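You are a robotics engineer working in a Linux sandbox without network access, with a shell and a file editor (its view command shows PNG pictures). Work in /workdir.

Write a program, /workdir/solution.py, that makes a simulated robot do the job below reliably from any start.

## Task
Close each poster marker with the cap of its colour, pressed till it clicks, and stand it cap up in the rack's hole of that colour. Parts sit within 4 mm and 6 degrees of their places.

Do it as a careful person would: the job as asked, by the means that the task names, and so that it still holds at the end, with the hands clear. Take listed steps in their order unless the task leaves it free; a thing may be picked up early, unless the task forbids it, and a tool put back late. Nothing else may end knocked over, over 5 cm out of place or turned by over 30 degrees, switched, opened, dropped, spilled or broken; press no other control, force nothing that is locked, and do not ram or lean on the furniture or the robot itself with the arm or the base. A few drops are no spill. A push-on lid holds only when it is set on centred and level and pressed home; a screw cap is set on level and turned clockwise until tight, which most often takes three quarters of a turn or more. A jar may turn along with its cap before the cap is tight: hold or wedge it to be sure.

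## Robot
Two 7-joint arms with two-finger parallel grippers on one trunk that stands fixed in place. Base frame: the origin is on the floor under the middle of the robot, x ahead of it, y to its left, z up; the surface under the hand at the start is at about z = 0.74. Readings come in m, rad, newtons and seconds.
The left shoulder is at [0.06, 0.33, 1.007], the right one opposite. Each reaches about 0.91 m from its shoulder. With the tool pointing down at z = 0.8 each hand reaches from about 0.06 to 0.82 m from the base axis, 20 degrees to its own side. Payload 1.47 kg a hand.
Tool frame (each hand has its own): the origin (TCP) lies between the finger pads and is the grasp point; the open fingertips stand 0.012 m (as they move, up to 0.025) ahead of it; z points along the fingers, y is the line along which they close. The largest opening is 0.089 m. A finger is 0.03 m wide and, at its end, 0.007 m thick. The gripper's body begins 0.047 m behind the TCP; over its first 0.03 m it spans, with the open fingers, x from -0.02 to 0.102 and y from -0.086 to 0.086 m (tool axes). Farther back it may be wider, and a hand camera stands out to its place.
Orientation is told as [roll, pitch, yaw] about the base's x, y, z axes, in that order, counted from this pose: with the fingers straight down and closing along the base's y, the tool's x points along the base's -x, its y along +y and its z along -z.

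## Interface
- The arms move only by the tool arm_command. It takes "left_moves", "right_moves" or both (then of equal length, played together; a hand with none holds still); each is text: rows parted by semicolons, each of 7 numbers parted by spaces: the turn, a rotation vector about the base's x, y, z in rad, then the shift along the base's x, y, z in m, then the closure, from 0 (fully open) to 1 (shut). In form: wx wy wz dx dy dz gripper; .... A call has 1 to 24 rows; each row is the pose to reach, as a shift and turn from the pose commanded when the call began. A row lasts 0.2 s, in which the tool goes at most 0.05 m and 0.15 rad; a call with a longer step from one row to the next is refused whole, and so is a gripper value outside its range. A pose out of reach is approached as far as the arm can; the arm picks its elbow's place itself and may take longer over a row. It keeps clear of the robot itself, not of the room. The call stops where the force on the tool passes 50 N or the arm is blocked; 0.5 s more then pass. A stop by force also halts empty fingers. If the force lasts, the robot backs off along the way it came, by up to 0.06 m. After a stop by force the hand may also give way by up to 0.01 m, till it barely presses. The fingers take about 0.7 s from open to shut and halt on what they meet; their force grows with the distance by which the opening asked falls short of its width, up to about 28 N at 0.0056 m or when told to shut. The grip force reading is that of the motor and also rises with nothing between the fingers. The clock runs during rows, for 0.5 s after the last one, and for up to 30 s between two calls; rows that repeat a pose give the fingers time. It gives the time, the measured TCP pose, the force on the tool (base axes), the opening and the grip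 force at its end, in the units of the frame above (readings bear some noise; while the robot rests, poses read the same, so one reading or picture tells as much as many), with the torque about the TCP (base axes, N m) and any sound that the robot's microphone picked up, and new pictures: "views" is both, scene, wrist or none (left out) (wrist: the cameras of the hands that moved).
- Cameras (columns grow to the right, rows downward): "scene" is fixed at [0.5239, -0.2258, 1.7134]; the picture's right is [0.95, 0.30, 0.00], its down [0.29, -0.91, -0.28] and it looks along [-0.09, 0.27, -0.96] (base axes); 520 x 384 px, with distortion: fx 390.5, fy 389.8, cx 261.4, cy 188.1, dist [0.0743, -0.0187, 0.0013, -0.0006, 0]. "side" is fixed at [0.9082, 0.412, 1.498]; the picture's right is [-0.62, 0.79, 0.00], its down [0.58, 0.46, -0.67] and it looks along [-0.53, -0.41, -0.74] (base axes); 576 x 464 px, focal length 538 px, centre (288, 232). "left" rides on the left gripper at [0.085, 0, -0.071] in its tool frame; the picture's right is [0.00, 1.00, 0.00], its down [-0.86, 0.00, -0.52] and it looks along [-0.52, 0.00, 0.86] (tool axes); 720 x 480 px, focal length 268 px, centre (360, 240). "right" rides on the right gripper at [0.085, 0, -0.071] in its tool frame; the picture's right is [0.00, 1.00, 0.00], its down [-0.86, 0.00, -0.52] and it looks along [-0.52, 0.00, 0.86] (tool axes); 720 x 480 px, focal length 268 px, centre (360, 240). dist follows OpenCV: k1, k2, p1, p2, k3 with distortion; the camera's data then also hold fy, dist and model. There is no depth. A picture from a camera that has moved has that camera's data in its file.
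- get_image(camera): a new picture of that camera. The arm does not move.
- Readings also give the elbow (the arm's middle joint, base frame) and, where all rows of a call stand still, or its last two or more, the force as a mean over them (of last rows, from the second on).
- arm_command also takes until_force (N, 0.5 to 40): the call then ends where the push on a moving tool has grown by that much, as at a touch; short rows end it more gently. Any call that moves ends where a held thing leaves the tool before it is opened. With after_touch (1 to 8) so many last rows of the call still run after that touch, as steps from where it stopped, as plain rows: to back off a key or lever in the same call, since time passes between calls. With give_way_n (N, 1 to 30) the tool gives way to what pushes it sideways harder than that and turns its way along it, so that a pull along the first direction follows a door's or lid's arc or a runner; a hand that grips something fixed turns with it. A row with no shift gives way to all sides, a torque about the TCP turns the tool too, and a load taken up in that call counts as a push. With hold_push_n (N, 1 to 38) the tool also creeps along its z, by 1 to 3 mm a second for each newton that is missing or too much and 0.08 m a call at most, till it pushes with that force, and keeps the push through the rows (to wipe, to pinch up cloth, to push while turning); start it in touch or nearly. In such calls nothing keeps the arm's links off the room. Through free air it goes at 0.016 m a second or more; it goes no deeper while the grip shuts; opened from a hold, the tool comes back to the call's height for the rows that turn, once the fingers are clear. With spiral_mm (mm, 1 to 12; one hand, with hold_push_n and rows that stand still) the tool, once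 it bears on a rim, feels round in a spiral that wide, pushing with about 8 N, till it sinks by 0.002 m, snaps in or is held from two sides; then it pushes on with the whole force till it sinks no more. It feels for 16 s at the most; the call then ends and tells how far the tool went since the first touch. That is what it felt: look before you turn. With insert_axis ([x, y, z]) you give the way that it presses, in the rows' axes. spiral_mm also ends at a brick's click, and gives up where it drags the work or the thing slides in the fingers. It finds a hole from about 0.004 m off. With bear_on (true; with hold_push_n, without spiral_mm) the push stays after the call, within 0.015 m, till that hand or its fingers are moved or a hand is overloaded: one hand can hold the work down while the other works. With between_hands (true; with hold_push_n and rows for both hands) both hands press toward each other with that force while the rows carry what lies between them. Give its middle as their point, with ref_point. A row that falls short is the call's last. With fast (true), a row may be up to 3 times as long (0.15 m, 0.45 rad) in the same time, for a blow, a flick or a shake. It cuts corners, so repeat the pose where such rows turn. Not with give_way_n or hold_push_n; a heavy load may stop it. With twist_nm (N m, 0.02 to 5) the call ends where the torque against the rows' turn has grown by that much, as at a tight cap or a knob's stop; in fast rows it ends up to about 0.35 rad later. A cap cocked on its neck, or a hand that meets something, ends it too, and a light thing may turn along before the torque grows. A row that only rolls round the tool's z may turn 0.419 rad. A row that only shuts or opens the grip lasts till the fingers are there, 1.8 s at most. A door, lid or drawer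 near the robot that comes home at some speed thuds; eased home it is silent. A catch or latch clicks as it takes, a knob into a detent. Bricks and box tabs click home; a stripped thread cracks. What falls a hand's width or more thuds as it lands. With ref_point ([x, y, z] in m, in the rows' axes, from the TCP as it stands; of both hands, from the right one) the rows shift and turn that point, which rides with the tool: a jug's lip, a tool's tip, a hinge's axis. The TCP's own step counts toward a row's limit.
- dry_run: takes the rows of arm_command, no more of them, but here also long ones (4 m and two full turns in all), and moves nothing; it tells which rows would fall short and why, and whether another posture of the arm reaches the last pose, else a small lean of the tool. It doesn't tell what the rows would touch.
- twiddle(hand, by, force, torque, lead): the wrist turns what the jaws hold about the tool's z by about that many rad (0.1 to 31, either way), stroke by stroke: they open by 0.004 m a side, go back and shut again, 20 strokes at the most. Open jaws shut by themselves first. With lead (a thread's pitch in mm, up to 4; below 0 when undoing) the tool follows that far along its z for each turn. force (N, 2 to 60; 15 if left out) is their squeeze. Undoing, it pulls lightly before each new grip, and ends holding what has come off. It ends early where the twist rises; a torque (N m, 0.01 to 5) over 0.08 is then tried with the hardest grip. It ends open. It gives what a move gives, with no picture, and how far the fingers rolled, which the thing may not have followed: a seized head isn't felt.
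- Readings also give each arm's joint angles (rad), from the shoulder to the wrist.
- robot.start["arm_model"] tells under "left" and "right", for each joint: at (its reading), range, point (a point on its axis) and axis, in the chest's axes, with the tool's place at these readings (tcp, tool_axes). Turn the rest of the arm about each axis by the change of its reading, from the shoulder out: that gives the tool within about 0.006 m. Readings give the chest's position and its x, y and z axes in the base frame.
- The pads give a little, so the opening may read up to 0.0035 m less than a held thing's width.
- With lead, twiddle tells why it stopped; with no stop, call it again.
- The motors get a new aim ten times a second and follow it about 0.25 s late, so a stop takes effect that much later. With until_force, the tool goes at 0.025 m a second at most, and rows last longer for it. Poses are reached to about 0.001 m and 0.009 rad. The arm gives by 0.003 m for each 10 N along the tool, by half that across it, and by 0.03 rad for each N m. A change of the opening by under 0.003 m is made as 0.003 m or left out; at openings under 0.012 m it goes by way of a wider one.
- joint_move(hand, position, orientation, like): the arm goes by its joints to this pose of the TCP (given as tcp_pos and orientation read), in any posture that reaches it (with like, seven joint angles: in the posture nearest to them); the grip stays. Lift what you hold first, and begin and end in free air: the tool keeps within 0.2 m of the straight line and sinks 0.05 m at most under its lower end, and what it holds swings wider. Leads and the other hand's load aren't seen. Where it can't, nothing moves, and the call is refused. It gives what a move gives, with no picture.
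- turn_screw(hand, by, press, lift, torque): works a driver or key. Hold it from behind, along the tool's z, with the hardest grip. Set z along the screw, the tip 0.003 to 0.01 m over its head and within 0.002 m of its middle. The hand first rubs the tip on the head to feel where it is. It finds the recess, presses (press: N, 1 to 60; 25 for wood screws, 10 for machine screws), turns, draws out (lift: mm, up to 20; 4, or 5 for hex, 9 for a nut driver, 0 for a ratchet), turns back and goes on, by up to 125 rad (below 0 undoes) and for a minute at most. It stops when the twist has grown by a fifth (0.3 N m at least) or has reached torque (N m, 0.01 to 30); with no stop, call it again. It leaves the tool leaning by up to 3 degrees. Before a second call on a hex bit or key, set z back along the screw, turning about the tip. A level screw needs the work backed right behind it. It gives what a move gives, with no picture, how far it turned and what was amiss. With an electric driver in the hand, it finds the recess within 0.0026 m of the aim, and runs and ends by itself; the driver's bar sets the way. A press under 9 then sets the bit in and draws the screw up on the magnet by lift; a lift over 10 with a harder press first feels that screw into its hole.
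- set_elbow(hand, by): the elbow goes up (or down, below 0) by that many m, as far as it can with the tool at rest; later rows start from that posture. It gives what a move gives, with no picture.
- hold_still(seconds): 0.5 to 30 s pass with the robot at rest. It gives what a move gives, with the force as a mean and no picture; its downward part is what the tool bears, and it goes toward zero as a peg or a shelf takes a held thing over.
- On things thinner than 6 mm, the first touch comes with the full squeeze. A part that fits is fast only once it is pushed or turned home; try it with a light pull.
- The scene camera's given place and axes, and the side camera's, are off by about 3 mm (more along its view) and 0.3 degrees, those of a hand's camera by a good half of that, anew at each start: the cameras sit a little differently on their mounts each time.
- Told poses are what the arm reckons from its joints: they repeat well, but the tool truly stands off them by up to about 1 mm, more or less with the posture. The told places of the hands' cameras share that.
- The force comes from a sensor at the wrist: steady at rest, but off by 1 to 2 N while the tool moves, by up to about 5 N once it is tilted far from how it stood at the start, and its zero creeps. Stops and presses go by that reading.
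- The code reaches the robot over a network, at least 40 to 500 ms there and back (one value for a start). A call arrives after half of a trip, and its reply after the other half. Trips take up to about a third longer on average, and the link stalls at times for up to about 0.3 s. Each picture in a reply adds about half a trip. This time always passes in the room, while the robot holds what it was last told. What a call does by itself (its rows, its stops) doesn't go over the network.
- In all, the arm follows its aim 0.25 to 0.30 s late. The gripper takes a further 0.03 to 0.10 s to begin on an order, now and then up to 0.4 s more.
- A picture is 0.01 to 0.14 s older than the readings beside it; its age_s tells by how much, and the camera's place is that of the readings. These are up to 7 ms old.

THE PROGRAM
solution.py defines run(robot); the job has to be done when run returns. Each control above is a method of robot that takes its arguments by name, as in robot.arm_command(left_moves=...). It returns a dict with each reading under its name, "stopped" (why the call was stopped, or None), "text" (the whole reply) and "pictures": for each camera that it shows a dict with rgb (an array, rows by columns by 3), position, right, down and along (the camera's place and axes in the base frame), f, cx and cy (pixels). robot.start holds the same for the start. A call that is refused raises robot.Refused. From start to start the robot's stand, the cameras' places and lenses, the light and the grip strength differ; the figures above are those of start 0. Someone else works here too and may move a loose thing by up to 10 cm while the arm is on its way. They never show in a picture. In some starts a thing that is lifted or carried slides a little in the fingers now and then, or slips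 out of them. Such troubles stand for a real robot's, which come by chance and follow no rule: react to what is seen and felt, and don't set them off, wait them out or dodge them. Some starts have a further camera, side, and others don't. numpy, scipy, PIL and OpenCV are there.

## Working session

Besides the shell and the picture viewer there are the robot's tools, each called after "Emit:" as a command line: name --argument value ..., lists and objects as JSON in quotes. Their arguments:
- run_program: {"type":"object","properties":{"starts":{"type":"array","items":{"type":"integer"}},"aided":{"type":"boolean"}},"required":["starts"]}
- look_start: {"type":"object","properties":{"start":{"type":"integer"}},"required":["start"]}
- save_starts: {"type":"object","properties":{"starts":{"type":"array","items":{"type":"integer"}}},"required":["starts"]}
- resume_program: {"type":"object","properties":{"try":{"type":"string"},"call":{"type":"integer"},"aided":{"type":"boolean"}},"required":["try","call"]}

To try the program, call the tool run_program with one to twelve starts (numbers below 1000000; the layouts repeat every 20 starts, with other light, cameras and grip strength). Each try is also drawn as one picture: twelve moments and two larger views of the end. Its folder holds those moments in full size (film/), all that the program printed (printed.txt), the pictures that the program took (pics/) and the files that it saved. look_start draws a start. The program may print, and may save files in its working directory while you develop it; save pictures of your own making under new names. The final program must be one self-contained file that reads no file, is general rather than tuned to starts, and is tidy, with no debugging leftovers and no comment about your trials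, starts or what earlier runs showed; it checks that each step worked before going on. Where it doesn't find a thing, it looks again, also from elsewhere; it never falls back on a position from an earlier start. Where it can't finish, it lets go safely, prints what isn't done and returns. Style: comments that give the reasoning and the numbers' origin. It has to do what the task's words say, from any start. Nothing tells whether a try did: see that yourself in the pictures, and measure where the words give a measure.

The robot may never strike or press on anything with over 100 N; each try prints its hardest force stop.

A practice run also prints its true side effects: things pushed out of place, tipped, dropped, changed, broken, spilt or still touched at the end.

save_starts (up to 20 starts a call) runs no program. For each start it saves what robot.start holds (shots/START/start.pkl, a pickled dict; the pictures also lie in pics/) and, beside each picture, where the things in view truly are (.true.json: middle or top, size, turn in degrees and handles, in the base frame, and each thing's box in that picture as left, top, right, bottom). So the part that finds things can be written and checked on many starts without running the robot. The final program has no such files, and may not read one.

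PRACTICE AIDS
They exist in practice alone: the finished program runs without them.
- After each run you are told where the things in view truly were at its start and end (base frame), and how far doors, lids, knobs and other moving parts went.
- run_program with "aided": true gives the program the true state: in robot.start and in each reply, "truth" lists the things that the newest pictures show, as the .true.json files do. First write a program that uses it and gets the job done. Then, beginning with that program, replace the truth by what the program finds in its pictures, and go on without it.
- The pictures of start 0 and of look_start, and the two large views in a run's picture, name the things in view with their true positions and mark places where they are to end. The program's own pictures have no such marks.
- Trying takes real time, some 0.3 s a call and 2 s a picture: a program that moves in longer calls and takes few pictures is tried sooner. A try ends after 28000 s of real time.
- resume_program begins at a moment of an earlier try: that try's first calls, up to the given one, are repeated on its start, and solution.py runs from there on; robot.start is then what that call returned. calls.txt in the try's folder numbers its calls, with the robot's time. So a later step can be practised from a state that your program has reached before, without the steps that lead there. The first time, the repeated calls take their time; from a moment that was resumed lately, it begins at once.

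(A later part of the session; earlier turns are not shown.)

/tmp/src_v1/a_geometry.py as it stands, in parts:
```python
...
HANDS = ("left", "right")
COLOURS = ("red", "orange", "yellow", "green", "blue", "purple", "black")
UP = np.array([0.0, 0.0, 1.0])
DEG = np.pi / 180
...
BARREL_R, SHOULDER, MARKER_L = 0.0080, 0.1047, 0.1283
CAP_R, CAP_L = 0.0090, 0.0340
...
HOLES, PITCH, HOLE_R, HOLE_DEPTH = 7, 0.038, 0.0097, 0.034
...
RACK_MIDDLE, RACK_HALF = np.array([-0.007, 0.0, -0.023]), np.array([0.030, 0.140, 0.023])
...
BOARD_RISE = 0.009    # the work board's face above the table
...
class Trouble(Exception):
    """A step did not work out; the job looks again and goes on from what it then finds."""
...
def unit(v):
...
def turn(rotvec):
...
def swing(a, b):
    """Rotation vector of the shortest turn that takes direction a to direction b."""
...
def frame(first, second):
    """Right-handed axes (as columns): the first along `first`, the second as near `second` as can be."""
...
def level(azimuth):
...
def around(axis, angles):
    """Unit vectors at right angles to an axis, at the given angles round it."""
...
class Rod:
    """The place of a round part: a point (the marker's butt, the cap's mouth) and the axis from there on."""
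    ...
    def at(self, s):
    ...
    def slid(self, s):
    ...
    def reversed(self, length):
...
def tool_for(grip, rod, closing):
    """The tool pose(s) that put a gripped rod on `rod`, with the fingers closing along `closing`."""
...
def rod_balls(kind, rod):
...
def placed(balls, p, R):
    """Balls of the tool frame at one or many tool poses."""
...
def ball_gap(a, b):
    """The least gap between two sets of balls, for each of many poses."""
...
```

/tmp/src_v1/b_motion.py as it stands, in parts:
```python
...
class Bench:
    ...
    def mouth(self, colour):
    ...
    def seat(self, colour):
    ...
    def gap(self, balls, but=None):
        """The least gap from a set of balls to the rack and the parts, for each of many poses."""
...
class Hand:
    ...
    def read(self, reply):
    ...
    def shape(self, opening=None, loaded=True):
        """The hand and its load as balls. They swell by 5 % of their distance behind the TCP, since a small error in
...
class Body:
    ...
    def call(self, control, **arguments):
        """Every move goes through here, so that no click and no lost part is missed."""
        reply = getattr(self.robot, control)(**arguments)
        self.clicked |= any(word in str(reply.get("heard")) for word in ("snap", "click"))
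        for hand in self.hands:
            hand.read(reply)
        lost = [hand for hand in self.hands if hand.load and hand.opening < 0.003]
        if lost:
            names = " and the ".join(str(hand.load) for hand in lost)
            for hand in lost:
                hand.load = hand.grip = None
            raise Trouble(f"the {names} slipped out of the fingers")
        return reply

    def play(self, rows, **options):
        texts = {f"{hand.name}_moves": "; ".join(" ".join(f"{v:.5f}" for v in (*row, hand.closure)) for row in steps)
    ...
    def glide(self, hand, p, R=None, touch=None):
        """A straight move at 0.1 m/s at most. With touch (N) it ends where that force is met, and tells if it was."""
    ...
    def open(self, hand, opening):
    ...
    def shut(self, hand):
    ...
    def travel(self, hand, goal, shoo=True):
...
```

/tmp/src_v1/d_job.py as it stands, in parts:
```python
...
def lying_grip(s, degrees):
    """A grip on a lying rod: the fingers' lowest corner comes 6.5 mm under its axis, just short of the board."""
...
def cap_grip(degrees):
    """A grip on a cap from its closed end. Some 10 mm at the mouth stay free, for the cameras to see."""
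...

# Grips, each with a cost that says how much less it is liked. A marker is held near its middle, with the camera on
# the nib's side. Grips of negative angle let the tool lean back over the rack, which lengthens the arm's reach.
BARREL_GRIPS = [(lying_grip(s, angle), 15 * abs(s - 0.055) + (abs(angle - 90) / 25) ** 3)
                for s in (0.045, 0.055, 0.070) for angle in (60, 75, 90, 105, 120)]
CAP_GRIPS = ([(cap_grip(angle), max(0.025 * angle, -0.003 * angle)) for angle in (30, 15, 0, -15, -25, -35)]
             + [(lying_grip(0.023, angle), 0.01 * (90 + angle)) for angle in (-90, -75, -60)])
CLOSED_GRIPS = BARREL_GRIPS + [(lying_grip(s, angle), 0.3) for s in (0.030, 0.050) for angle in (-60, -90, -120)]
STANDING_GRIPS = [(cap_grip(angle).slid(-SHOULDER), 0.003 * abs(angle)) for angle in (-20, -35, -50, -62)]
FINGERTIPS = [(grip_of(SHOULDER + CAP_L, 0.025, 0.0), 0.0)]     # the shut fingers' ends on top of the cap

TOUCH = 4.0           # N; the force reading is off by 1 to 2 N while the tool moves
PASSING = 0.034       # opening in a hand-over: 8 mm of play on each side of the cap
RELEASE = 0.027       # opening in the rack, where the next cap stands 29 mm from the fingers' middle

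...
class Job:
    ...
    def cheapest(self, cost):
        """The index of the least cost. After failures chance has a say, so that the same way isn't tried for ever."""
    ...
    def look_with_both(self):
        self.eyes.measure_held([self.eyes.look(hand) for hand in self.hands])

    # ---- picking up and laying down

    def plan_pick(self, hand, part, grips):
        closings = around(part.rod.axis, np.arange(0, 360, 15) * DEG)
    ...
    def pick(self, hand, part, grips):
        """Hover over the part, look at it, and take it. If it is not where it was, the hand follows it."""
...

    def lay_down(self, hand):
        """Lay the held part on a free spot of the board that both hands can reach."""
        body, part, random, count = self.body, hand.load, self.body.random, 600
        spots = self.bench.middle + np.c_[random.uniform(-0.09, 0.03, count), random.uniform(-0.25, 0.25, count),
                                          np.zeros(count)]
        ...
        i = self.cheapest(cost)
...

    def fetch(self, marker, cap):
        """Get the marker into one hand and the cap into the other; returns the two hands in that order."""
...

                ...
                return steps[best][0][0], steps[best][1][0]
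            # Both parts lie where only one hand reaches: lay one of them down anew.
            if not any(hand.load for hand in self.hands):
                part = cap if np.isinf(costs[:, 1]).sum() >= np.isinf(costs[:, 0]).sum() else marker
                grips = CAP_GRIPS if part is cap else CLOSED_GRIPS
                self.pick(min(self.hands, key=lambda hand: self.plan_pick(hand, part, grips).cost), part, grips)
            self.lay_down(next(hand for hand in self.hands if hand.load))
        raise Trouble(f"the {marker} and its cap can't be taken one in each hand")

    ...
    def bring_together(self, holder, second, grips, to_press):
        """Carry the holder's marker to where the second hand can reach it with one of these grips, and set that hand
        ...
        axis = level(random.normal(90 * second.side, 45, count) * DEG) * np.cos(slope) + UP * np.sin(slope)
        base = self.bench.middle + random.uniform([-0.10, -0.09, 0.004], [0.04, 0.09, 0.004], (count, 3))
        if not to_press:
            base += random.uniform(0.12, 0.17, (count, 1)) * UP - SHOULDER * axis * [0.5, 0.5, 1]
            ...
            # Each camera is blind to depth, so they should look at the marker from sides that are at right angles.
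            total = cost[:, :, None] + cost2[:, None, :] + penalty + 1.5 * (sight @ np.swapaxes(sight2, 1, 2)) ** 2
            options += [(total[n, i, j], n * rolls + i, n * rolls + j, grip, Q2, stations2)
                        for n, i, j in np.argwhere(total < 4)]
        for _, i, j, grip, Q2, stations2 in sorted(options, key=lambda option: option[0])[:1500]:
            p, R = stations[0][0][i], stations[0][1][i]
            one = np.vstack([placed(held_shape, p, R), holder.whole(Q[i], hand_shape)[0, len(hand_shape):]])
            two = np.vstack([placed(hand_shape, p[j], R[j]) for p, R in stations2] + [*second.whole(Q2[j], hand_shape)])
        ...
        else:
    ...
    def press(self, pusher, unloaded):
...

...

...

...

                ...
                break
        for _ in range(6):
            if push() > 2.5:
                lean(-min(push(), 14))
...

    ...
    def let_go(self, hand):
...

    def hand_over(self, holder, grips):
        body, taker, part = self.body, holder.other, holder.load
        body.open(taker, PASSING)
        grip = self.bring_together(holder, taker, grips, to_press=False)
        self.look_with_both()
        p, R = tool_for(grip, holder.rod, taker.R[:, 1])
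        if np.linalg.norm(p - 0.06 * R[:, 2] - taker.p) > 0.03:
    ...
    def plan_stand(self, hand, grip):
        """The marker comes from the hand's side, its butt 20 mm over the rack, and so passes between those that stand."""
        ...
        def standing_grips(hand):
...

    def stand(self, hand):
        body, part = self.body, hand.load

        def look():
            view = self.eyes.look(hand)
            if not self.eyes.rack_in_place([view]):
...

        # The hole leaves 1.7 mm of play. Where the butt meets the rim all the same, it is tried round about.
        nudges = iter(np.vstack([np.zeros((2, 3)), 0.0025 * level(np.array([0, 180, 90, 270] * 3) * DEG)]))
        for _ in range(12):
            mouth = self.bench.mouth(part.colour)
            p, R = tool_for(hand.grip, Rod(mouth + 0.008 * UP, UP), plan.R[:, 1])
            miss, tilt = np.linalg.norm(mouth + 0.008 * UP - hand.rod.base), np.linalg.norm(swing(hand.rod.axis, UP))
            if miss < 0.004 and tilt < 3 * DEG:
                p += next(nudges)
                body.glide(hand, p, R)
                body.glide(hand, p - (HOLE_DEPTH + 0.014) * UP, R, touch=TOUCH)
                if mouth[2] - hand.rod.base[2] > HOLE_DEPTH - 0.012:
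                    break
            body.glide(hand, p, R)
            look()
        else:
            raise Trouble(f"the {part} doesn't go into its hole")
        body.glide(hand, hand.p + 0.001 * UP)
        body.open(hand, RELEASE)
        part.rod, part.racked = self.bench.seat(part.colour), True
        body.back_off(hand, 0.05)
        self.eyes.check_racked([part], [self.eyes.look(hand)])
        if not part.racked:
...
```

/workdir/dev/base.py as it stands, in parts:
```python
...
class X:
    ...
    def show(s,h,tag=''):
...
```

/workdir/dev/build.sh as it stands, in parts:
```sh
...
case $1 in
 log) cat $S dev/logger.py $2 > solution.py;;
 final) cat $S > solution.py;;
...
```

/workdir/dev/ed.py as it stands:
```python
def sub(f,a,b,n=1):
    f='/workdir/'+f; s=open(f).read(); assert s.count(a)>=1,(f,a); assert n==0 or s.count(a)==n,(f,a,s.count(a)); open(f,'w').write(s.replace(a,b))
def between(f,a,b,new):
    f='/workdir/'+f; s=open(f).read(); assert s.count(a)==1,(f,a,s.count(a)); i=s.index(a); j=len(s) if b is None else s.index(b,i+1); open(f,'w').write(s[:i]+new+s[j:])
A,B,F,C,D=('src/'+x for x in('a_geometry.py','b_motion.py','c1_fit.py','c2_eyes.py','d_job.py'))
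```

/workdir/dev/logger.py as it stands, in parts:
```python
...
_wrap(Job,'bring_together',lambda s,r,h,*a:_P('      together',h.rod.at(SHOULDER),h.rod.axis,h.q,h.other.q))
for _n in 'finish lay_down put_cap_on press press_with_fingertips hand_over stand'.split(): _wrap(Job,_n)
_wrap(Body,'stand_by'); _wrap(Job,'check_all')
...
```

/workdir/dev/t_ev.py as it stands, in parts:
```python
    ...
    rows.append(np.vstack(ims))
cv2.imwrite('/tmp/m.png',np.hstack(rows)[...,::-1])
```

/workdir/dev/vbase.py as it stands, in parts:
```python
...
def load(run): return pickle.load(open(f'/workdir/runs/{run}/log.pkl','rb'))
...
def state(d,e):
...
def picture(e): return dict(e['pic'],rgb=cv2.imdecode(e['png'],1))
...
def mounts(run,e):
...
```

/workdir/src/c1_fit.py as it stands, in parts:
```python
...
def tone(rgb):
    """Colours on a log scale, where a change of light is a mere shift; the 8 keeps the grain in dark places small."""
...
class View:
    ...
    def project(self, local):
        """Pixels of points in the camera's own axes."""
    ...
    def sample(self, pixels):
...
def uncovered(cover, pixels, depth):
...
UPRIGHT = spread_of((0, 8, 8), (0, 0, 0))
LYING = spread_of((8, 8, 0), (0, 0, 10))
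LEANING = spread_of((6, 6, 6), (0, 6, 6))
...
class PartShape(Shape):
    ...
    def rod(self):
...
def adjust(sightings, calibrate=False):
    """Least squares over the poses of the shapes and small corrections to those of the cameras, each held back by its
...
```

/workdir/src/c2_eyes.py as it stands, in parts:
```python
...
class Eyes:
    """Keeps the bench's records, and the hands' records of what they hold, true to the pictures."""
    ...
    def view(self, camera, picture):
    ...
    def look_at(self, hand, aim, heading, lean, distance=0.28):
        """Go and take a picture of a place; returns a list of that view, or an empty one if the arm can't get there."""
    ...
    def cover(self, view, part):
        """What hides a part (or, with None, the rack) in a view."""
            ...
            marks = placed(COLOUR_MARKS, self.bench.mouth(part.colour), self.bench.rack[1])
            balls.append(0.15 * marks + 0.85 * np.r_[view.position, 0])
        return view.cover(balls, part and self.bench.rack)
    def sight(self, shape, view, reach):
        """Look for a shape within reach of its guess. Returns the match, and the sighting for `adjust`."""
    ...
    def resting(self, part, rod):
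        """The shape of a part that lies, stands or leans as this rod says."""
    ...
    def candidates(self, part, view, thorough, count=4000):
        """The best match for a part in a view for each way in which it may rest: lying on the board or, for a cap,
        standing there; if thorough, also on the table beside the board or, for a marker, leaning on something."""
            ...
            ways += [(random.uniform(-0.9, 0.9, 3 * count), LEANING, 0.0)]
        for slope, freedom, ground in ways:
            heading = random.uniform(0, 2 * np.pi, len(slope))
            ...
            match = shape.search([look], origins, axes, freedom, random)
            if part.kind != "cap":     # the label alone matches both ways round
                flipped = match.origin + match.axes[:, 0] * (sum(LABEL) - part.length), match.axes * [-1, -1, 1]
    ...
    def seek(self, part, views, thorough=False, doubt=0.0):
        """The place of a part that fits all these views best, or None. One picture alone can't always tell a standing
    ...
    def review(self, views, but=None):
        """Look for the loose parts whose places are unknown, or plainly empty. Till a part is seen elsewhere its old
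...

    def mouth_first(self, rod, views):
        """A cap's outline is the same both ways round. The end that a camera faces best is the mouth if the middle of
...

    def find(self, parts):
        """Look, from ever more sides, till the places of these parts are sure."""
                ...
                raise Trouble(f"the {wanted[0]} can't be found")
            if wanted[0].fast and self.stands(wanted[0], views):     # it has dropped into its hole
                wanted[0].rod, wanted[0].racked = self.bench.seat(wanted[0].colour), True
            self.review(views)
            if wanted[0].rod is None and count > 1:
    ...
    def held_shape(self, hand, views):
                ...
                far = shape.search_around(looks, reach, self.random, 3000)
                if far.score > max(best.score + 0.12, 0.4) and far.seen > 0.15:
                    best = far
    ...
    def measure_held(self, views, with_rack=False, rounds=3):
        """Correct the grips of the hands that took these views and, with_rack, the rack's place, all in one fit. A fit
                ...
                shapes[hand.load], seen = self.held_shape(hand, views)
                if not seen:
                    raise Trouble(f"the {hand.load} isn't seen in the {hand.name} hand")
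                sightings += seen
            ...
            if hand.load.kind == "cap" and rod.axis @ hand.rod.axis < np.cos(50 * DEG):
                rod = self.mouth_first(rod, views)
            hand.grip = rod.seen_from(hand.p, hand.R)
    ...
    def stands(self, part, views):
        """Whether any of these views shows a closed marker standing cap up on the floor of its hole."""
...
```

```bash
cd /workdir && python - <<'E'
exec(open('/workdir/dev/ed.py').read())
sub(C,"max(best.score + 0.12, 0.4)","max(best.score + 0.12, 0.5)")
sub(C,'''                if not seen:
''','''                if not seen and hand.load.kind != "cap":     # a cap may be all but hidden by the fingers
''')
E
cat > dev/jbase.py <<'E'
exec(open('/workdir/dev/vbase.py').read()); exec(open('/workdir/src/d_job.py').read())
def job_at(run,n,colour=None):
    d=load(run); e=min(d['log'],key=lambda e:abs(e['n']-n)); body,bench=state(d,e)
    job=Job.__new__(Job); job.bench,job.body,job.hands,job.parts=bench,body,body.hands,bench.parts
    job.eyes=Eyes(body,bench); job.eyes.mounts=mounts(run,e); job.failures=dict.fromkeys(COLOURS,0); job.colour=colour or e['colour']; bench.chocks=np.zeros((1,4))
    return job,d,e
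E
cat > /tmp/a.py <<'E'
exec(open('/workdir/dev/jbase.py').read())
job,d,e=job_at('014_start24',2000,'yellow')
for p in job.parts.values(): print(p,p.racked,p.rod and (np.round(p.rod.base,3).tolist(),np.round(p.rod.axis,2).tolist()))
p=job.parts['yellow','closed']
for h in job.hands:
    print(h.name,job.plan_pick(h,p,CLOSED_GRIPS).cost,[round(job.plan_stand(h,g).cost,2) for g,_ in STANDING_GRIPS])
E
python /tmp/a.py; grep -n "yellow" runs/014_start24/notes.txt | tail -32 | sed 's/array//g; s/  */ /g' | cut -c1-200 | uniq -f2 | head -30
```

```text
yellow closed marker False ([0.467, 0.026, 0.758], [0.46, 0.89, -0.0])
orange closed marker True ([0.682, 0.025, 0.761], [0.0, 0.0, 1.0])
green closed marker True ([0.683, -0.051, 0.761], [0.0, 0.0, 1.0])
red closed marker False ([0.631, 0.017, 0.758], [0.06, 1.0, 0.0])
blue closed marker True ([0.683, -0.089, 0.761], [0.0, 0.0, 1.0])
purple closed marker True ([0.683, -0.127, 0.761], [0.0, 0.0, 1.0])
black closed marker True ([0.683, -0.165, 0.761], [0.0, 0.0, 1.0])
left 0.20830171949069146 [np.float64(0.24), np.float64(0.28), np.float64(0.38), np.float64(0.45)]
right 0.20446745859617033 [np.float64(0.35), np.float64(0.36), np.float64(0.46), np.float64(0.52)]
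67: 221.9 #137 TROUBLE the left hand can't get at the yellow closed marker
439:1353.3 #856 finish yellow
446:1382.6 #873 pick left yellow closed marker
447:1382.6 #873 TROUBLE the left hand can't get at the yellow closed marker
448:1382.6 #873 finish yellow
449:1382.6 #873 pick left yellow closed marker
450:1382.6 #873 TROUBLE the left hand can't get at the yellow closed marker
451:1382.6 #873 finish yellow
452:1382.6 #873 pick left yellow closed marker
453:1382.6 #873 TROUBLE the left hand can't get at the yellow closed marker
454:1382.6 #873 finish yellow
455:1382.6 #873 pick left yellow closed marker
456:1382.6 #873 TROUBLE the left hand can't get at the yellow closed marker
482:1508.1 #947 finish yellow
483:1508.1 #947 pick left yellow closed marker
484:1508.1 #947 TROUBLE the left hand can't get at the yellow closed marker
485:1508.1 #947 finish yellow
486:1508.1 #947 pick left yellow closed marker
487:1508.1 #947 TROUBLE the left hand can't get at the yellow closed marker
488:1508.1 #947 finish yellow
489:1508.1 #947 pick left yellow closed marker
490:1508.1 #947 TROUBLE the left hand can't get at the yellow closed marker
491:1508.1 #947 finish yellow
492:1508.1 #947 pick left yellow closed marker
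493:1508.1 #947 TROUBLE the left hand can't get at the yellow closed marker
538:1608.9 #1008 MOVED yellow poster marker [0.635, -0.012, 0.813] -> [0.635, -0.006, 0.813] 111.0 6
539:1608.9 #1008 MOVED yellow poster marker cap [0.635, -0.012, 0.87] -> [0.635, -0.001, 0.87] 0.0 6
540:1611.2 #1009 MOVED yellow poster marker [0.635, -0.006, 0.813] -> [0.496, 0.084, 0.757] 152.0 90
541:1611.2 #1009 MOVED yellow poster marker cap [0.635, -0.001, 0.87] -> [0.523, 0.134, 0.758] -27.0 90
543:1631.3 #1021 PLACE yellow closed marker (([ 0.659, -0.14 , 0.758]), ([-0.194, 0.981, 0. ])) -> (([0.467, 0.026, 0.758]), ([ 0.461, 0.888, -0. ])) err [ 0.1 -1.1 1.3]
```

```bash
cd /workdir && cat > dev/t_mouth.py <<'E'
"""lying caps in examine/pick views: rectified end faces"""
exec(open('/workdir/dev/vbase.py').read())
rows=[];DATA=[]
for run in sys.argv[1:]:
    d=load(run); L=d['log']; last={}
    for e in L:
        if e['camera'] not in HANDS or 'parts' not in e: continue
        for name,t in e['truth'].items():
            if not name.endswith('cap') or t['tilt']<85: continue
            col=name.split()[0]
            if (col,'cap') not in e['parts'] or any(v[0]==col and v[1]=='cap' for v in e['held'].values()) or t['centre'][2]>.765: continue
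            c=np.array(t['centre']); pos=np.array(e['pic']['position'])
            if np.linalg.norm(c-pos)>.3: continue
            ax=level((t['yaw']-90)*DEG); facing=unit(pos-c)@ax
            if abs(facing)<.25: continue
            body,bench=state(d,e); eyes=Eyes(body,bench); eyes.mounts=mounts(run,e); v=eyes.view(e['camera'],picture(e)); part=bench.parts[col,'cap']
            sh=eyes.resting(part,Rod(c-ax*.017,ax)); sh.sheen=.6; m,s=eyes.sight(sh,v,.3*LYING)
            if m.seen<.8 or m.score<.4: continue
            adjust([s]); rod=sh.rod; u=np.linspace(-.013,.013,27); side=np.cross(UP,rod.axis)
            P=rod.at(CAP_L*(facing>0))+u[None,:,None]*side-u[:,None,None]*UP
            im=v.sample(v.project((P-v.position)@v.axes)); DATA.append((run,e['n'],col,facing,np.linalg.norm(c-pos),im))
            im=cv2.resize((255*np.clip(im/255,0,1)**.7).astype(np.uint8),(110,110),interpolation=cv2.INTER_CUBIC); cv2.putText(im,'%s %.2f %d'%('M' if facing<0 else 'c',abs(facing),1e3*np.linalg.norm(c-pos)),(2,12),0,.4,(255,255,255),1); rows.append((facing>0,col,im))
rows=[r[2] for r in sorted(rows,key=lambda r:r[:2])][:112]; print(len(rows)); rows+=[rows[0]*0]*(-len(rows)%14)
cv2.imwrite('/tmp/m.png',np.vstack([np.hstack(rows[i:i+14]) for i in range(0,len(rows),14)])[...,::-1]); pickle.dump(DATA,open('/tmp/mouth.pkl','wb'))
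E
python dev/t_mouth.py 014_start23 014_start24 013_start22
```

```text
110
```

View /tmp/m.png

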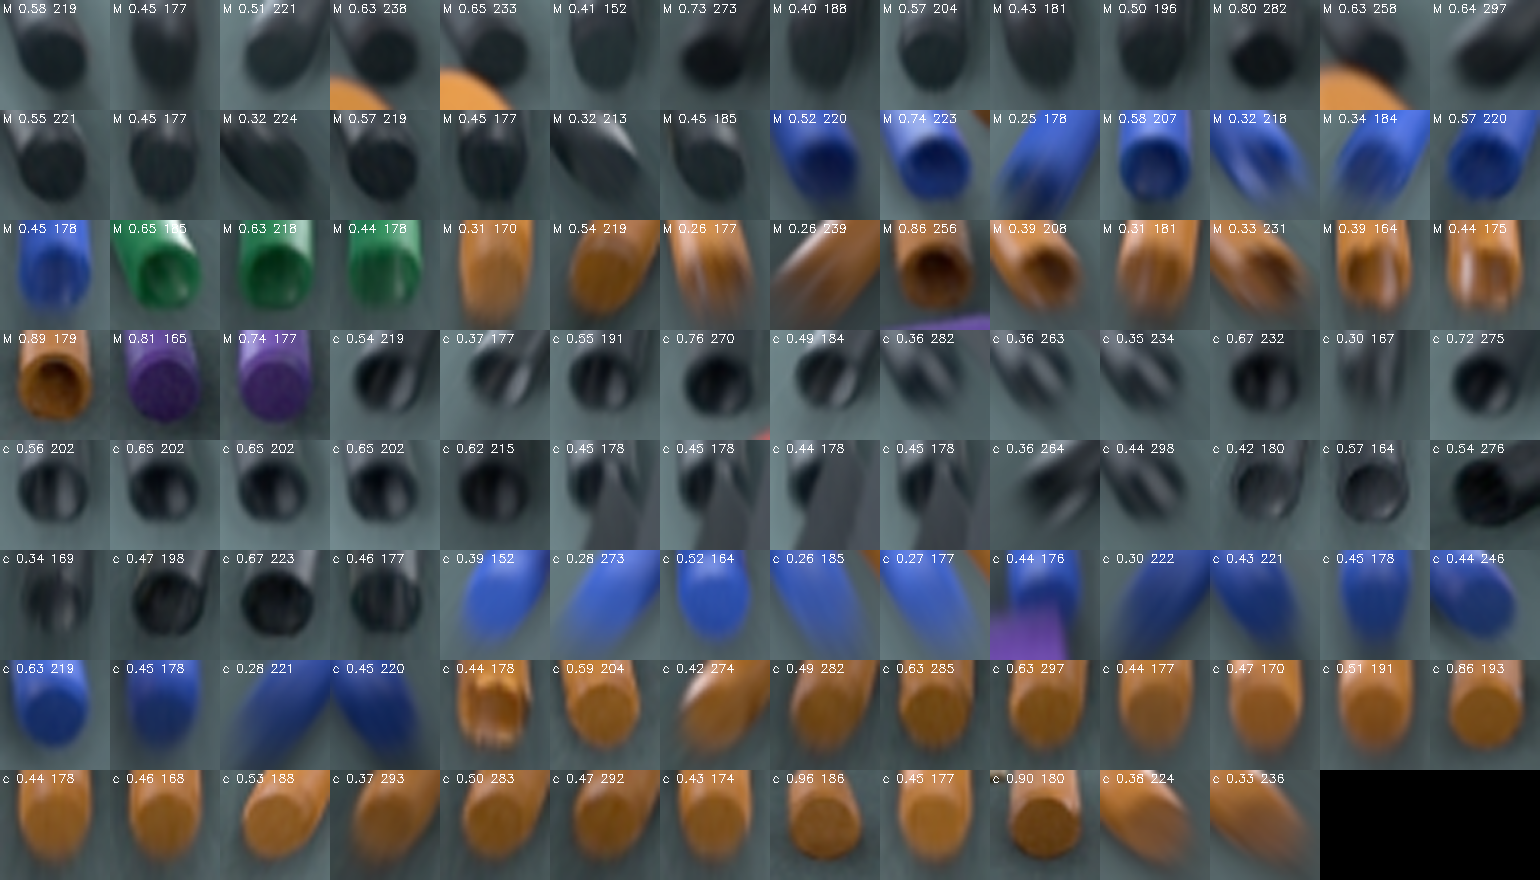

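```bash
cd /workdir && cat > /tmp/a.py <<'E'
exec(open('/workdir/dev/vbase.py').read())
D=pickle.load(open('/tmp/mouth.pkl','rb')); u=np.linspace(-13,13,27); r=np.hypot(*np.meshgrid(u,u)); rows=[]
for run,n,col,facing,dist,im in D:
    if abs(facing)<.42: continue
    t=tone(im)[r<5.5]; s=np.std(t,axis=0).mean()
    im=cv2.resize((255*np.clip(im/255,0,1)**.6).astype(np.uint8),(100,100),interpolation=cv2.INTER_CUBIC); cv2.putText(im,'%.3f %.2f'%(s,abs(facing)),(2,12),0,.4,(255,255,255),1); rows.append((s,im))
rows=[r[1] for r in sorted(rows,key=lambda r:r[0])]; rows+=[rows[0]*0]*(-len(rows)%14)
cv2.imwrite('/tmp/m.png',np.vstack([np.hstack(rows[i:i+14]) for i in range(0,len(rows),14)])[...,::-1])
E
python /tmp/a.py
```

```text
(no output)
```

View /tmp/m.png

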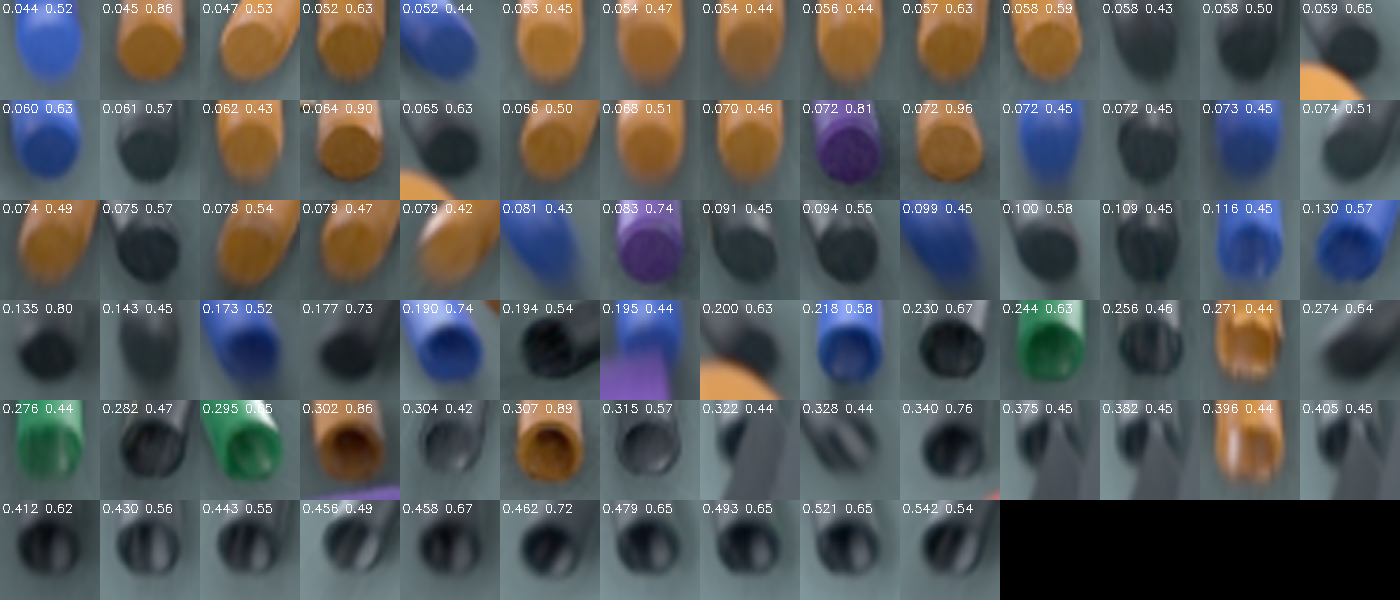

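```bash
cd /workdir && cat > /tmp/a.py <<'E'
exec(open('/workdir/dev/jbase.py').read())
class Done(Exception): pass
def tr(hand,goal,shoo=True): raise Done()
job,d,e=job_at('015_start27',339); L,R=job.hands
cap=job.parts['purple','cap']; cap.rod=None; L.load,L.grip=cap,cap_grip(0); job.body.travel=tr
print(job.bench.middle,[(str(p),np.round(p.rod.base,3).tolist()) for p in job.parts.values() if p.rod and not p.racked])
_r=job.body.rate
def rate(hand,*a,**k):
    c,Q=_r(hand,*a,**k); print('  ',hand.name,np.isfinite(c).sum(),(c<2).sum(),c.min().round(2),end=''); return c,Q
job.body.rate=rate
for g in [R.grip,lying_grip(.055,90),lying_grip(.055,105),lying_grip(.07,75),lying_grip(.045,75),lying_grip(.055,60),lying_grip(.055,120)]:
  R.grip=g
  for k in range(2):
    t=time.time()
    try: job.bring_together(R,L,[(L.grip.slid(-SHOULDER),0.)],True)
    except Done: print(' ok',round(time.time()-t,1))
    except Trouble as x: print(' NO',round(time.time()-t,1))
E
python /tmp/a.py
```

```text
[ 0.57 -0.    0.75] [('red marker', [0.479, -0.269, 0.758]), ('red cap', [0.489, 0.038, 0.75]), ('black marker', [0.592, 0.251, 0.758]), ('black cap', [0.546, 0.0, 0.75])]
   right 401 401 0.2   left 1101 1101 0.03 NO 2.4
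   right 419 417 0.19   left 1079 1079 0.02 NO 2.3
   right 201 193 0.23   left 1084 1084 0.02 ok 1.2
   right 263 258 0.21   left 1013 1013 0.03 ok 1.2
   right 38 35 0.34   left 1079 1079 0.02 ok 1.2
   right 44 40 0.29   left 1013 1013 0.02 ok 1.0
   right 427 425 0.18   left 1091 1091 0.03 NO 2.2
   right 463 463 0.19   left 1063 1063 0.03 NO 2.5
   right 373 373 0.19   left 1096 1096 0.03 NO 2.3
   right 350 348 0.21   left 1102 1102 0.03 ok 2.1
   right 554 554 0.17   left 1047 1047 0.03 NO 2.2
   right 559 559 0.17   left 1079 1079 0.03 NO 2.6
   right 0 0 inf   left 1112 1112 0.03 NO 1.2
   right 0 0 inf   left 1050 1050 0.03 NO 1.0
```

```bash
cd /workdir && cat > /tmp/a.py <<'E'
exec(open('/workdir/dev/jbase.py').read())
job,d,e=job_at('015_start27',339); L,R=job.hands
hs=R.shape(PASSING,loaded=False); rod=Rod([0,0,0],UP); ang=np.arange(0,360,15)*DEG
def gaps(g1,g2,press=True):
    p,Rr=tool_for(g1,rod,level(0.)); one=placed(np.vstack([hs,rod_balls('closed',g1)]),p,Rr)
    p,Rr=tool_for(g2,rod,level(ang)); b=p-.06*Rr[:,:,2]
    two=np.concatenate([placed(hs,x,Rr) for x in (p,b,p+.05*UP if press else b)],axis=1)
    return ball_gap(one[None],two)
for s in (.045,.055,.07):
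  for a in (60,75,90,105,120):
    print(s,a,' '.join('%3.0f:%2d'%(1e3*gaps(lying_grip(s,a),g.slid(-SHOULDER)).max(),(gaps(lying_grip(s,a),g.slid(-SHOULDER))>.004).sum()) for g,_ in CAP_GRIPS+[(FINGERTIPS[0][0].slid(SHOULDER),0)]))
print(np.round(1e3*gaps(lying_grip(.055,75),cap_grip(0).slid(-SHOULDER))))
print(np.round(1e3*gaps(lying_grip(.055,90),cap_grip(0).slid(-SHOULDER))))
E
python /tmp/a.py
```

```text
0.045 60   8: 3   5: 3   1: 0   8: 3   8: 3   8: 3   8: 5   8: 5   8: 5   9: 2
0.045 75   8:11   8:16   8:13   8:13   8:11   8:13   8:15   8:15   8:13  11:24
0.045 90   8:24   8:24   8:24   8:23   8:21   8:21   8:15   8:15   8:17  11:24
0.045 105   8:24   8:24   8:24   8:24   8:24   8:21   8:15   8:19   8:21  11:24
0.045 120   8:24   8:24   8:24   8:24   8:24   8:24   8:17   8:21   8:21  11:24
0.055 60   8: 3   1: 0  -3: 0   8: 3   8: 3   8: 3   8: 5   8: 5   8: 5   8: 2
0.055 75   8:11   8:12   8:11   8: 9   8:11   8:11   8:15   8:15   8:13  11:20
0.055 90   8:24   8:24   8:24   8:21   8:21   8:17   8:17   8:15   8:15  11:24
0.055 105   8:24   8:24   8:24   8:24   8:23   8:21   8:15   8:17   8:21  11:24
0.055 120   8:24   8:24   8:24   8:24   8:24   8:24   8:15   8:21   8:21  11:24
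0.07 60   2: 0  -2: 0 -12: 0   8: 5   8: 5   8: 7   8: 5   8: 7   8: 7   1: 0
0.07 75   8:11   8: 6   8: 9   8: 9   8:11   8:13   8:13   8:15   8:15  11:13
0.07 90   8:17   8:24   8:23   8:21   8:19   8:15   8:15   8:15   8:15  11:24
0.07 105   8:24   8:24   8:24   8:24   8:21   8:21   8:15   8:17   8:19  11:24
0.07 120   8:24   8:24   8:24   8:24   8:24   8:23   8:15   8:19   8:21  11:24
[ 8.  8.  8.  8. -1. -7. -6. -7. -1.  8.  8. -3. -8. -3.  8.  8. -1. -7. -6. -7. -1.  8.  8.  8.]
[8. 8. 8. 8. 8. 8. 8. 8. 8. 8. 8. 8. 8. 8. 8. 8. 8. 8. 8. 8. 8. 8. 8. 8.]
```

```bash
cd /workdir && python - <<'E'
exec(open('/workdir/dev/ed.py').read())
# ---- meeting
sub(D,'''            total = cost[:, :, None] + cost2[:, None, :] + penalty + 1.5 * (sight @ np.swapaxes(sight2, 1, 2)) ** 2
''','''            total = cost[:, :, None] + cost2[:, None, :] + penalty + 1.5 * (sight @ np.swapaxes(sight2, 1, 2)) ** 2
            # Whether the hands keep clear of each other depends only on their rolls; the arms are checked below.
            one = placed(held_shape, *(x[:rolls, None] for x in stations[0]))
            two = np.concatenate([placed(hand_shape, p[:rolls], R[:rolls]) for p, R in stations2], axis=1)
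            total[:, ball_gap(one, two) < 0.004] = np.inf
''')
sub(D,'''        base = self.bench.middle + random.uniform([-0.10, -0.09, 0.004], [0.04, 0.09, 0.004], (count, 3))
''','''        span = 0.09 + 0.03 * min(self.failures[self.colour], 3)
        base = self.bench.middle + random.uniform([-span - 0.01, -span, 0.004], [0.04, span, 0.004], (count, 3))
''')
# ---- grips
between(D,"# Grips, each with a cost","FINGERTIPS =",'''# Grips, each with a cost that says how much less it is liked. A marker is held near its middle, with the camera on
# the nib's side; held at other angles than these, it can't be set on the board with room left for the other hand.
# Grips of negative angle let the tool lean back over the rack, which lengthens the arm's reach.
BARREL_GRIPS = [(lying_grip(s, angle), 15 * abs(s - 0.055) + (abs(angle - 90) / 25) ** 3)
                for s in (0.045, 0.055, 0.070) for angle in (75, 90, 105)]
CAP_GRIPS = ([(cap_grip(angle), max(0.025 * angle, -0.003 * angle)) for angle in (30, 15, 0, -15, -25, -35)]
             + [(lying_grip(0.023, angle), 0.01 * (90 + angle)) for angle in (-90, -75, -60)])
STANDING_GRIPS = [(cap_grip(angle).slid(-SHOULDER), 0.003 * abs(angle)) for angle in (-20, -35, -50, -62)]
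# Grips for a part that lies awkwardly and only has to be got up.
ANY_GRIPS = {kind: [(lying_grip(s, angle), 0.3 + 10 * abs(s - places[0])) for s in places for angle in (60, 90, 120, -60, -90, -120)]
             for kind, places in (("cap", [0.017]), ("marker", [0.055, 0.012, 0.030, 0.075, 0.092]),
                                  ("closed", [0.055, 0.012, 0.030, 0.075, 0.128]))}
''')
between(D,"    def lay_down(self, hand):","    def fetch(",'''    def drag_clear(self, part):
        """Where no hand gets its fingers round a lying part, the shut fingertips are set on it and draw it to where it
        is freer. Along its axis it follows them; sideways it rolls, so it goes half as far and may not leave their
        30 mm of width."""
        body, rod, random, count = self.body, part.rod, self.body.random, 500
        side = unit(np.cross(UP, rod.axis))
        begin, end = random.uniform(-0.012, 0.012, (2, count, 1))     # the fingertips' middle, from the part's
        along = random.uniform(-0.06, 0.06, (count, 1)) * random.integers(0, 2, (count, 1))
        R = frame(side * random.choice([-1, 1], (count, 1)), -UP) @ turn(level(0.0) * random.uniform(-120, -60, (count, 1)) * DEG)
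        p = rod.at(random.uniform(0.3, 0.7, (count, 1)) * part.length) + part.radius * UP + begin * side - 0.025 * R[:, :, 2]
        way = along * rod.axis + 2 * (end - begin) * side
        gaps = self.bench.gap(rod_balls(part.kind, rod)[:, None] + np.c_[
            way - (end - begin) * side, np.zeros(count)][:, None, None], but=part)
        freedom = np.minimum(gaps.max(axis=1), 0.03) + np.minimum(gaps.min(axis=1), 0.0)
        rated = [body.rate(hand, [(p, R), (p + way, R), (p + 0.05 * UP, R)], hand.shape(0.0), part) for hand in self.hands]
        cost = np.concatenate([cost - 150 * freedom for cost, _ in rated])
        k, i = divmod(self.cheapest(cost), count)
        if not np.isfinite(cost.min()) or abs(rod.axis[2]) > 0.9:
            raise Trouble(f"no hand can get at the {part}")
        hand = self.hands[k]
        body.shut(hand)
        body.travel(hand, rated[k][1][i])
        body.glide(hand, p[i] + 0.012 * UP, R[i])
        part.sure = False
        if body.glide(hand, p[i] - 0.005 * UP, touch=TOUCH) and hand.p[2] < p[i, 2] + 0.004:
            body.glide(hand, hand.p + way[i], touch=3 * TOUCH)
        body.glide(hand, hand.p + 0.06 * UP)

    def get_up(self, part, grips_of):
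        """Pick a part up with the hand that does it best, given each hand's grips."""
        for _ in range(4):
            self.eyes.find([part])
            if part.racked:
                return
            costs = [self.plan_pick(hand, part, grips_of(hand)).cost for hand in self.hands]
            if np.isfinite(min(costs)):
                hand = self.hands[np.argmin(costs)]
                return self.pick(hand, part, grips_of(hand))
            self.drag_clear(part)
        raise Trouble(f"the {part} doesn't come clear")

    def lay_down(self, hand):
        """Lay the held part on a free spot of the board that both hands can reach."""
        body, part, random, count = self.body, hand.load, self.body.random, 600
        spots = self.bench.middle + np.c_[random.uniform(-0.09, 0.03, count), random.uniform(-0.25, 0.25, count),
                                          np.zeros(count)]
        # Where the grip lets the part neither lie flat nor stand, its lower end is set on the board, and it tips over.
        slope = random.choice([0, 0, 0, 0, -20, 20, -40, 40, -55, 55, 90 * (part.kind == "cap")], (count, 1)) * DEG
        heading = random.uniform(0, 2 * np.pi, count)
        axis = level(heading) * np.cos(slope) + UP * np.sin(slope)
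        height = 0.006 + part.radius * np.cos(slope) + part.length / 2 * np.abs(np.sin(slope))
        rods = Rod(spots + UP * height - axis * part.length / 2, axis)
        p, R = tool_for(hand.grip, rods, level(heading + random.choice([-0.5, 0.5], count) * np.pi))
        stations = [(p, R), (p - 0.06 * R[:, :, 2], R), (p + 0.06 * UP, R)]
        cost, Q = body.rate(hand, stations, hand.shape(PASSING), sink=0.002)
        balls = placed(rod_balls(part.kind, hand.grip), p, R)
        around_it = np.minimum(self.bench.gap(balls), ball_gap(balls, self.bench.chocks))
        cost += 3 * (np.abs(slope[:, 0]) % (90 * DEG)) + 40 * np.maximum(0.03 - around_it, 0)
        cost += 3 * np.abs(spots[:, 1] - self.bench.middle[1])
        i = self.cheapest(cost)
        if not np.isfinite(cost[i]):
            raise Trouble(f"no free spot for the {part}")
        body.travel(hand, Q[i])
        body.glide(hand, p[i] + 0.015 * UP, R[i])
        if body.glide(hand, p[i] - 0.012 * UP, touch=TOUCH):
            body.glide(hand, hand.p + 0.002 * UP)
        part.rod, part.sure = hand.rod, False
        self.let_go(hand)

''')
sub(D,'''            # Both parts lie where only one hand reaches: lay one of them down anew.
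''','''            # A part lies awkwardly, or both lie where only one hand reaches: lay one of them down anew.
''')
sub(D,'''                grips = CAP_GRIPS if part is cap else CLOSED_GRIPS
                self.pick(min(self.hands, key=lambda hand: self.plan_pick(hand, part, grips).cost), part, grips)
''','''                self.get_up(part, lambda hand: ANY_GRIPS[part.kind] + CAP_GRIPS * (part is cap))
''')
# ---- second opinion
sub(D,'''        self.eyes.measure_held([self.eyes.look(hand) for hand in self.hands])
''','''        self.eyes.measure_held([self.eyes.look(hand) for hand in self.hands])
        for hand in self.hands:
            if hand.load:
                hand.load.sure = True
''')
sub(D,'''    def hand_over(self, holder, grips):
        body, taker, part = self.body, holder.other, holder.load
        body.open(taker, PASSING)
        grip = self.bring_together(holder, taker, grips, to_press=False)
        self.look_with_both()
''','''    def show(self, holder, grips):
        """Hold the marker out to the other hand, so that both cameras see it; returns the grip that hand is ready for."""
        self.body.open(holder.other, PASSING)
        grip = self.bring_together(holder, holder.other, grips, to_press=False)
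        self.look_with_both()
        return grip

    def hand_over(self, holder, grips):
        body, taker, part = self.body, holder.other, holder.load
        grip = self.show(holder, grips)
''')
between(D,"        for _ in range(6):\n            holders = self.holders(part)","    def stand(self, hand):",'''        def first_grips(hand):
            return standing_grips(hand) + [(grip, penalty + (0.5 if standing_grips(hand.other) else 10))
                                           for grip, penalty in BARREL_GRIPS + ANY_GRIPS["closed"]]

        by_the_barrel = [(lying_grip(0.050, 90), 0.0)]
        for _ in range(7):
            holders = self.holders(part)
            if not holders:
                self.get_up(part, {hand: first_grips(hand) for hand in self.hands}.get)
                if part.racked:
                    return None
                continue
            top = holders[-1]
            by_cap = top.held_at > 0.09
            if by_cap:
                if len(holders) == 1 and not part.sure:
                    self.show(top, by_the_barrel)
                better = standing_grips(top)
                if self.plan_stand(top, top.grip).cost < (better[0][1] + 0.6 if better else 2.5):
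                    if len(holders) == 2:
                        self.let_go(holders[0])
                    return top
            if len(holders) == 2:
                self.let_go(top)
            elif by_cap:
                self.hand_over(top, by_the_barrel)
            elif standing_grips(top.other):
                self.hand_over(top, standing_grips(top.other))
            else:
                self.lay_down(top)
        raise Trouble(f"no hand can stand the {part}")

''')
sub(D,'''            return standing_grips(hand) + [(grip, penalty + (0.5 if standing_grips(hand.other) else 10))
                                           for grip, penalty in BARREL_GRIPS + ANY_GRIPS["closed"]]
''','''            passing = 0.5 if standing_grips(hand.other) else 10
            return standing_grips(hand) + [(grip, penalty + passing) for grip, penalty in BARREL_GRIPS + ANY_GRIPS["closed"]]
''')
sub(D,'''        body, part = self.body, hand.load

        def look():''','''        body, part = self.body, hand.load
        part.sure = False     # should this fail, the other hand's camera is to check the grip

        def look():''')
between(D,"        # The hole leaves 1.7 mm of play.","        body.glide(hand, hand.p + 0.001 * UP)",'''        # The hole leaves 1.7 mm of play. Where the butt meets the rim all the same, it is tried round about.
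        nudges = iter(np.vstack([np.zeros((2, 3)), 0.0025 * level(np.arange(5) * 144 * DEG)]))
        for _ in range(7):
            mouth = self.bench.mouth(part.colour)
            p, R = tool_for(hand.grip, Rod(mouth + 0.008 * UP, UP), plan.R[:, 1])
            miss, tilt = np.linalg.norm(mouth + 0.008 * UP - hand.rod.base), np.linalg.norm(swing(hand.rod.axis, UP))
            if miss > 0.08 or tilt > 25 * DEG:
                raise Trouble(f"the {part} has shifted in the fingers")
            if miss < 0.004 and tilt < 3 * DEG:
                p += next(nudges)
                body.glide(hand, p, R)
                # The hole's floor has to be felt, and at its depth: a marker that passed the rack would sink further.
                touched = body.glide(hand, p - (HOLE_DEPTH + 0.018) * UP, R, touch=TOUCH)
                if touched and mouth[2] - hand.rod.base[2] > HOLE_DEPTH - 0.012:
                    break
            body.glide(hand, p, R)
            look()
        else:
            body.glide(hand, hand.p + 0.02 * UP)
            raise Trouble(f"the {part} doesn't go into its hole")
''')
# ---- a lost part
sub(B,'''            for hand in lost:
                hand.load = hand.grip = None
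''','''            for hand in lost:
                part, rod, hand.load, hand.grip = hand.load, hand.rod, None, None
                if part is not hand.other.load:     # it is looked for, and kept off, straight below
                    fall = self.bench.height(rod_balls(part.kind, rod))
                    part.rod, part.sure = Rod(rod.base - fall * UP, rod.axis), False
''')
# ---- eyes
between(C,'''        """The best match for a part in a view for each way''',"        for slope, freedom, ground in ways:",'''        """The best match for a part in a view for each way in which it may rest: lying or standing on the board; if
        thorough, also on the table beside the board and, for a marker, standing on the rack or leaning on something."""
        look, random = (view, self.cover(view, part)), self.random
        ways = [(np.zeros(count), LYING, 0.0), (np.full(count // 4, np.pi / 2), UPRIGHT, 0.0)]
        if thorough:
            ways += [(slope, freedom, -BOARD_RISE) for slope, freedom, _ in ways]
        if thorough and part.kind != "cap":
            ways += [(*ways[1][:2], 2 * RACK_HALF[2]), (random.uniform(-1.4, 1.4, 4 * count), LEANING, 0.0)]
''')
sub(C,'''            if part.kind != "cap":     # the label alone matches both ways round''','''            if part.kind != "cap" and freedom is not UPRIGHT:     # the label alone matches both ways round''')
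between(C,"    def mouth_first(self","    def find(self, parts):",'''    def mouth_first(self, part, rod, views):
        """A cap's outline is the same both ways round. But across its closed end the tones spread by 0.05 to 0.11, and
        across its bore, with its light and shade, by more. Each view votes, by how large it shows an end."""
        face, vote = np.multiply.outer([0.0015, 0.0033, 0.005], around(rod.axis, np.arange(12) * 30 * DEG)), 0.0
        for view in views:
            sight = view.position - rod.at(CAP_L / 2)
            facing = unit(sight) @ rod.axis
            local = (rod.at(CAP_L * (facing > 0)) + face - view.position) @ view.axes
            pixels = view.project(local)
            seen = uncovered(self.cover(view, part), pixels, local[..., 2])
            if seen.mean() > 0.7:
                uneven = np.log(tone(view.sample(pixels))[seen].std(axis=0).mean() / 0.115 + 0.01)
                vote += np.clip(uneven, -0.6, 0.6) * facing ** 3 / (sight @ sight)
        return rod.reversed(CAP_L) if vote > 0 else rod

    def fell_into_its_hole(self, part, views):
        if part.fast and self.stands(part, views):
            part.rod, part.racked = self.bench.seat(part.colour), True
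        return part.racked

    def examine(self, part):
        """Look closely, from two sides, at where a part seems to be; at a lying cap also from its ends."""
        place = part.rod.at(part.length / 2)
        hand = min(self.body.hands, key=lambda hand: (hand.load is not None, -hand.side * place[1]))
        distance = 0.22 + 0.06 * (part.kind != "cap") * abs(part.rod.axis[2])
        views = [view for heading in (-55, 55) for view in self.look_at(hand, place, heading, 25, distance)]
        if len(views) < 2:
            views += self.look_at(hand.other, place, 0, 25, distance + 0.03) + [self.look()]
        if self.fell_into_its_hole(part, views):
            return
        part.rod, part.sure = self.seek(part, views, thorough=True), True
        if part.rod is None:
            self.mirages.append((part, place))
        elif part.kind == "cap" and part.rod.axis[2] < 0.5:
            for x, y, _ in (part.rod.axis, -part.rod.axis):
                views += self.look_at(hand, part.rod.at(CAP_L / 2), hand.side * np.arctan2(y, x) / DEG, 35, 0.2)
            part.rod = self.mouth_first(part, part.rod, views)
        self.review(views, but=part)

''')
sub(C,'''            if wanted[0].fast and self.stands(wanted[0], views):     # it has dropped into its hole
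                wanted[0].rod, wanted[0].racked = self.bench.seat(wanted[0].colour), True
''','''            self.fell_into_its_hole(wanted[0], views)
''')
sub(C,"self.mouth_first(rod, views)","self.mouth_first(hand.load, rod, views)")
sub('dev/logger.py',"'finish lay_down put_cap_on","'finish drag_clear show lay_down put_cap_on")
E
sed -i 's/^for g in .*/for g in [R.grip,lying_grip(.055,90),lying_grip(.055,105),lying_grip(.07,75),lying_grip(.045,105)]:/' /tmp/a.py; cat > /tmp/a.py <<'E'
exec(open('/workdir/dev/jbase.py').read())
class Done(Exception): pass
def tr(hand,goal,shoo=True): raise Done()
job,d,e=job_at('015_start27',339); L,R=job.hands
cap=job.parts['purple','cap']; cap.rod=None; L.load,L.grip=cap,cap_grip(0); job.body.travel=tr
for g,_ in BARREL_GRIPS:
  R.grip=g; o=[]
  for cg,_ in CAP_GRIPS[::2]:
    t=time.time(); L.grip=cg
    try: job.bring_together(R,L,[(L.grip.slid(-SHOULDER),0.)],True)
    except Done: o.append('ok %.1f'%(time.time()-t))
    except Trouble as x: o.append('NO')
  print(o)
E
python /tmp/a.py
```

```text
['ok 1.4', 'ok 1.3', 'ok 1.3', 'ok 1.0', 'ok 1.2']
['ok 1.2', 'ok 1.2', 'ok 1.3', 'ok 0.8', 'ok 1.1']
['ok 1.1', 'ok 1.1', 'ok 1.0', 'ok 1.0', 'ok 1.0']
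['ok 1.3', 'ok 1.4', 'ok 1.5', 'ok 1.1', 'ok 1.2']
['ok 1.2', 'ok 1.3', 'ok 1.4', 'ok 1.0', 'ok 1.2']
['ok 1.3', 'ok 1.2', 'ok 1.3', 'ok 0.9', 'ok 1.2']
['ok 1.4', 'ok 1.3', 'ok 1.2', 'ok 1.1', 'ok 1.5']
['ok 1.3', 'ok 1.3', 'ok 1.2', 'ok 1.0', 'ok 1.2']
['ok 1.2', 'ok 1.2', 'ok 1.4', 'ok 1.1', 'ok 1.2']
```

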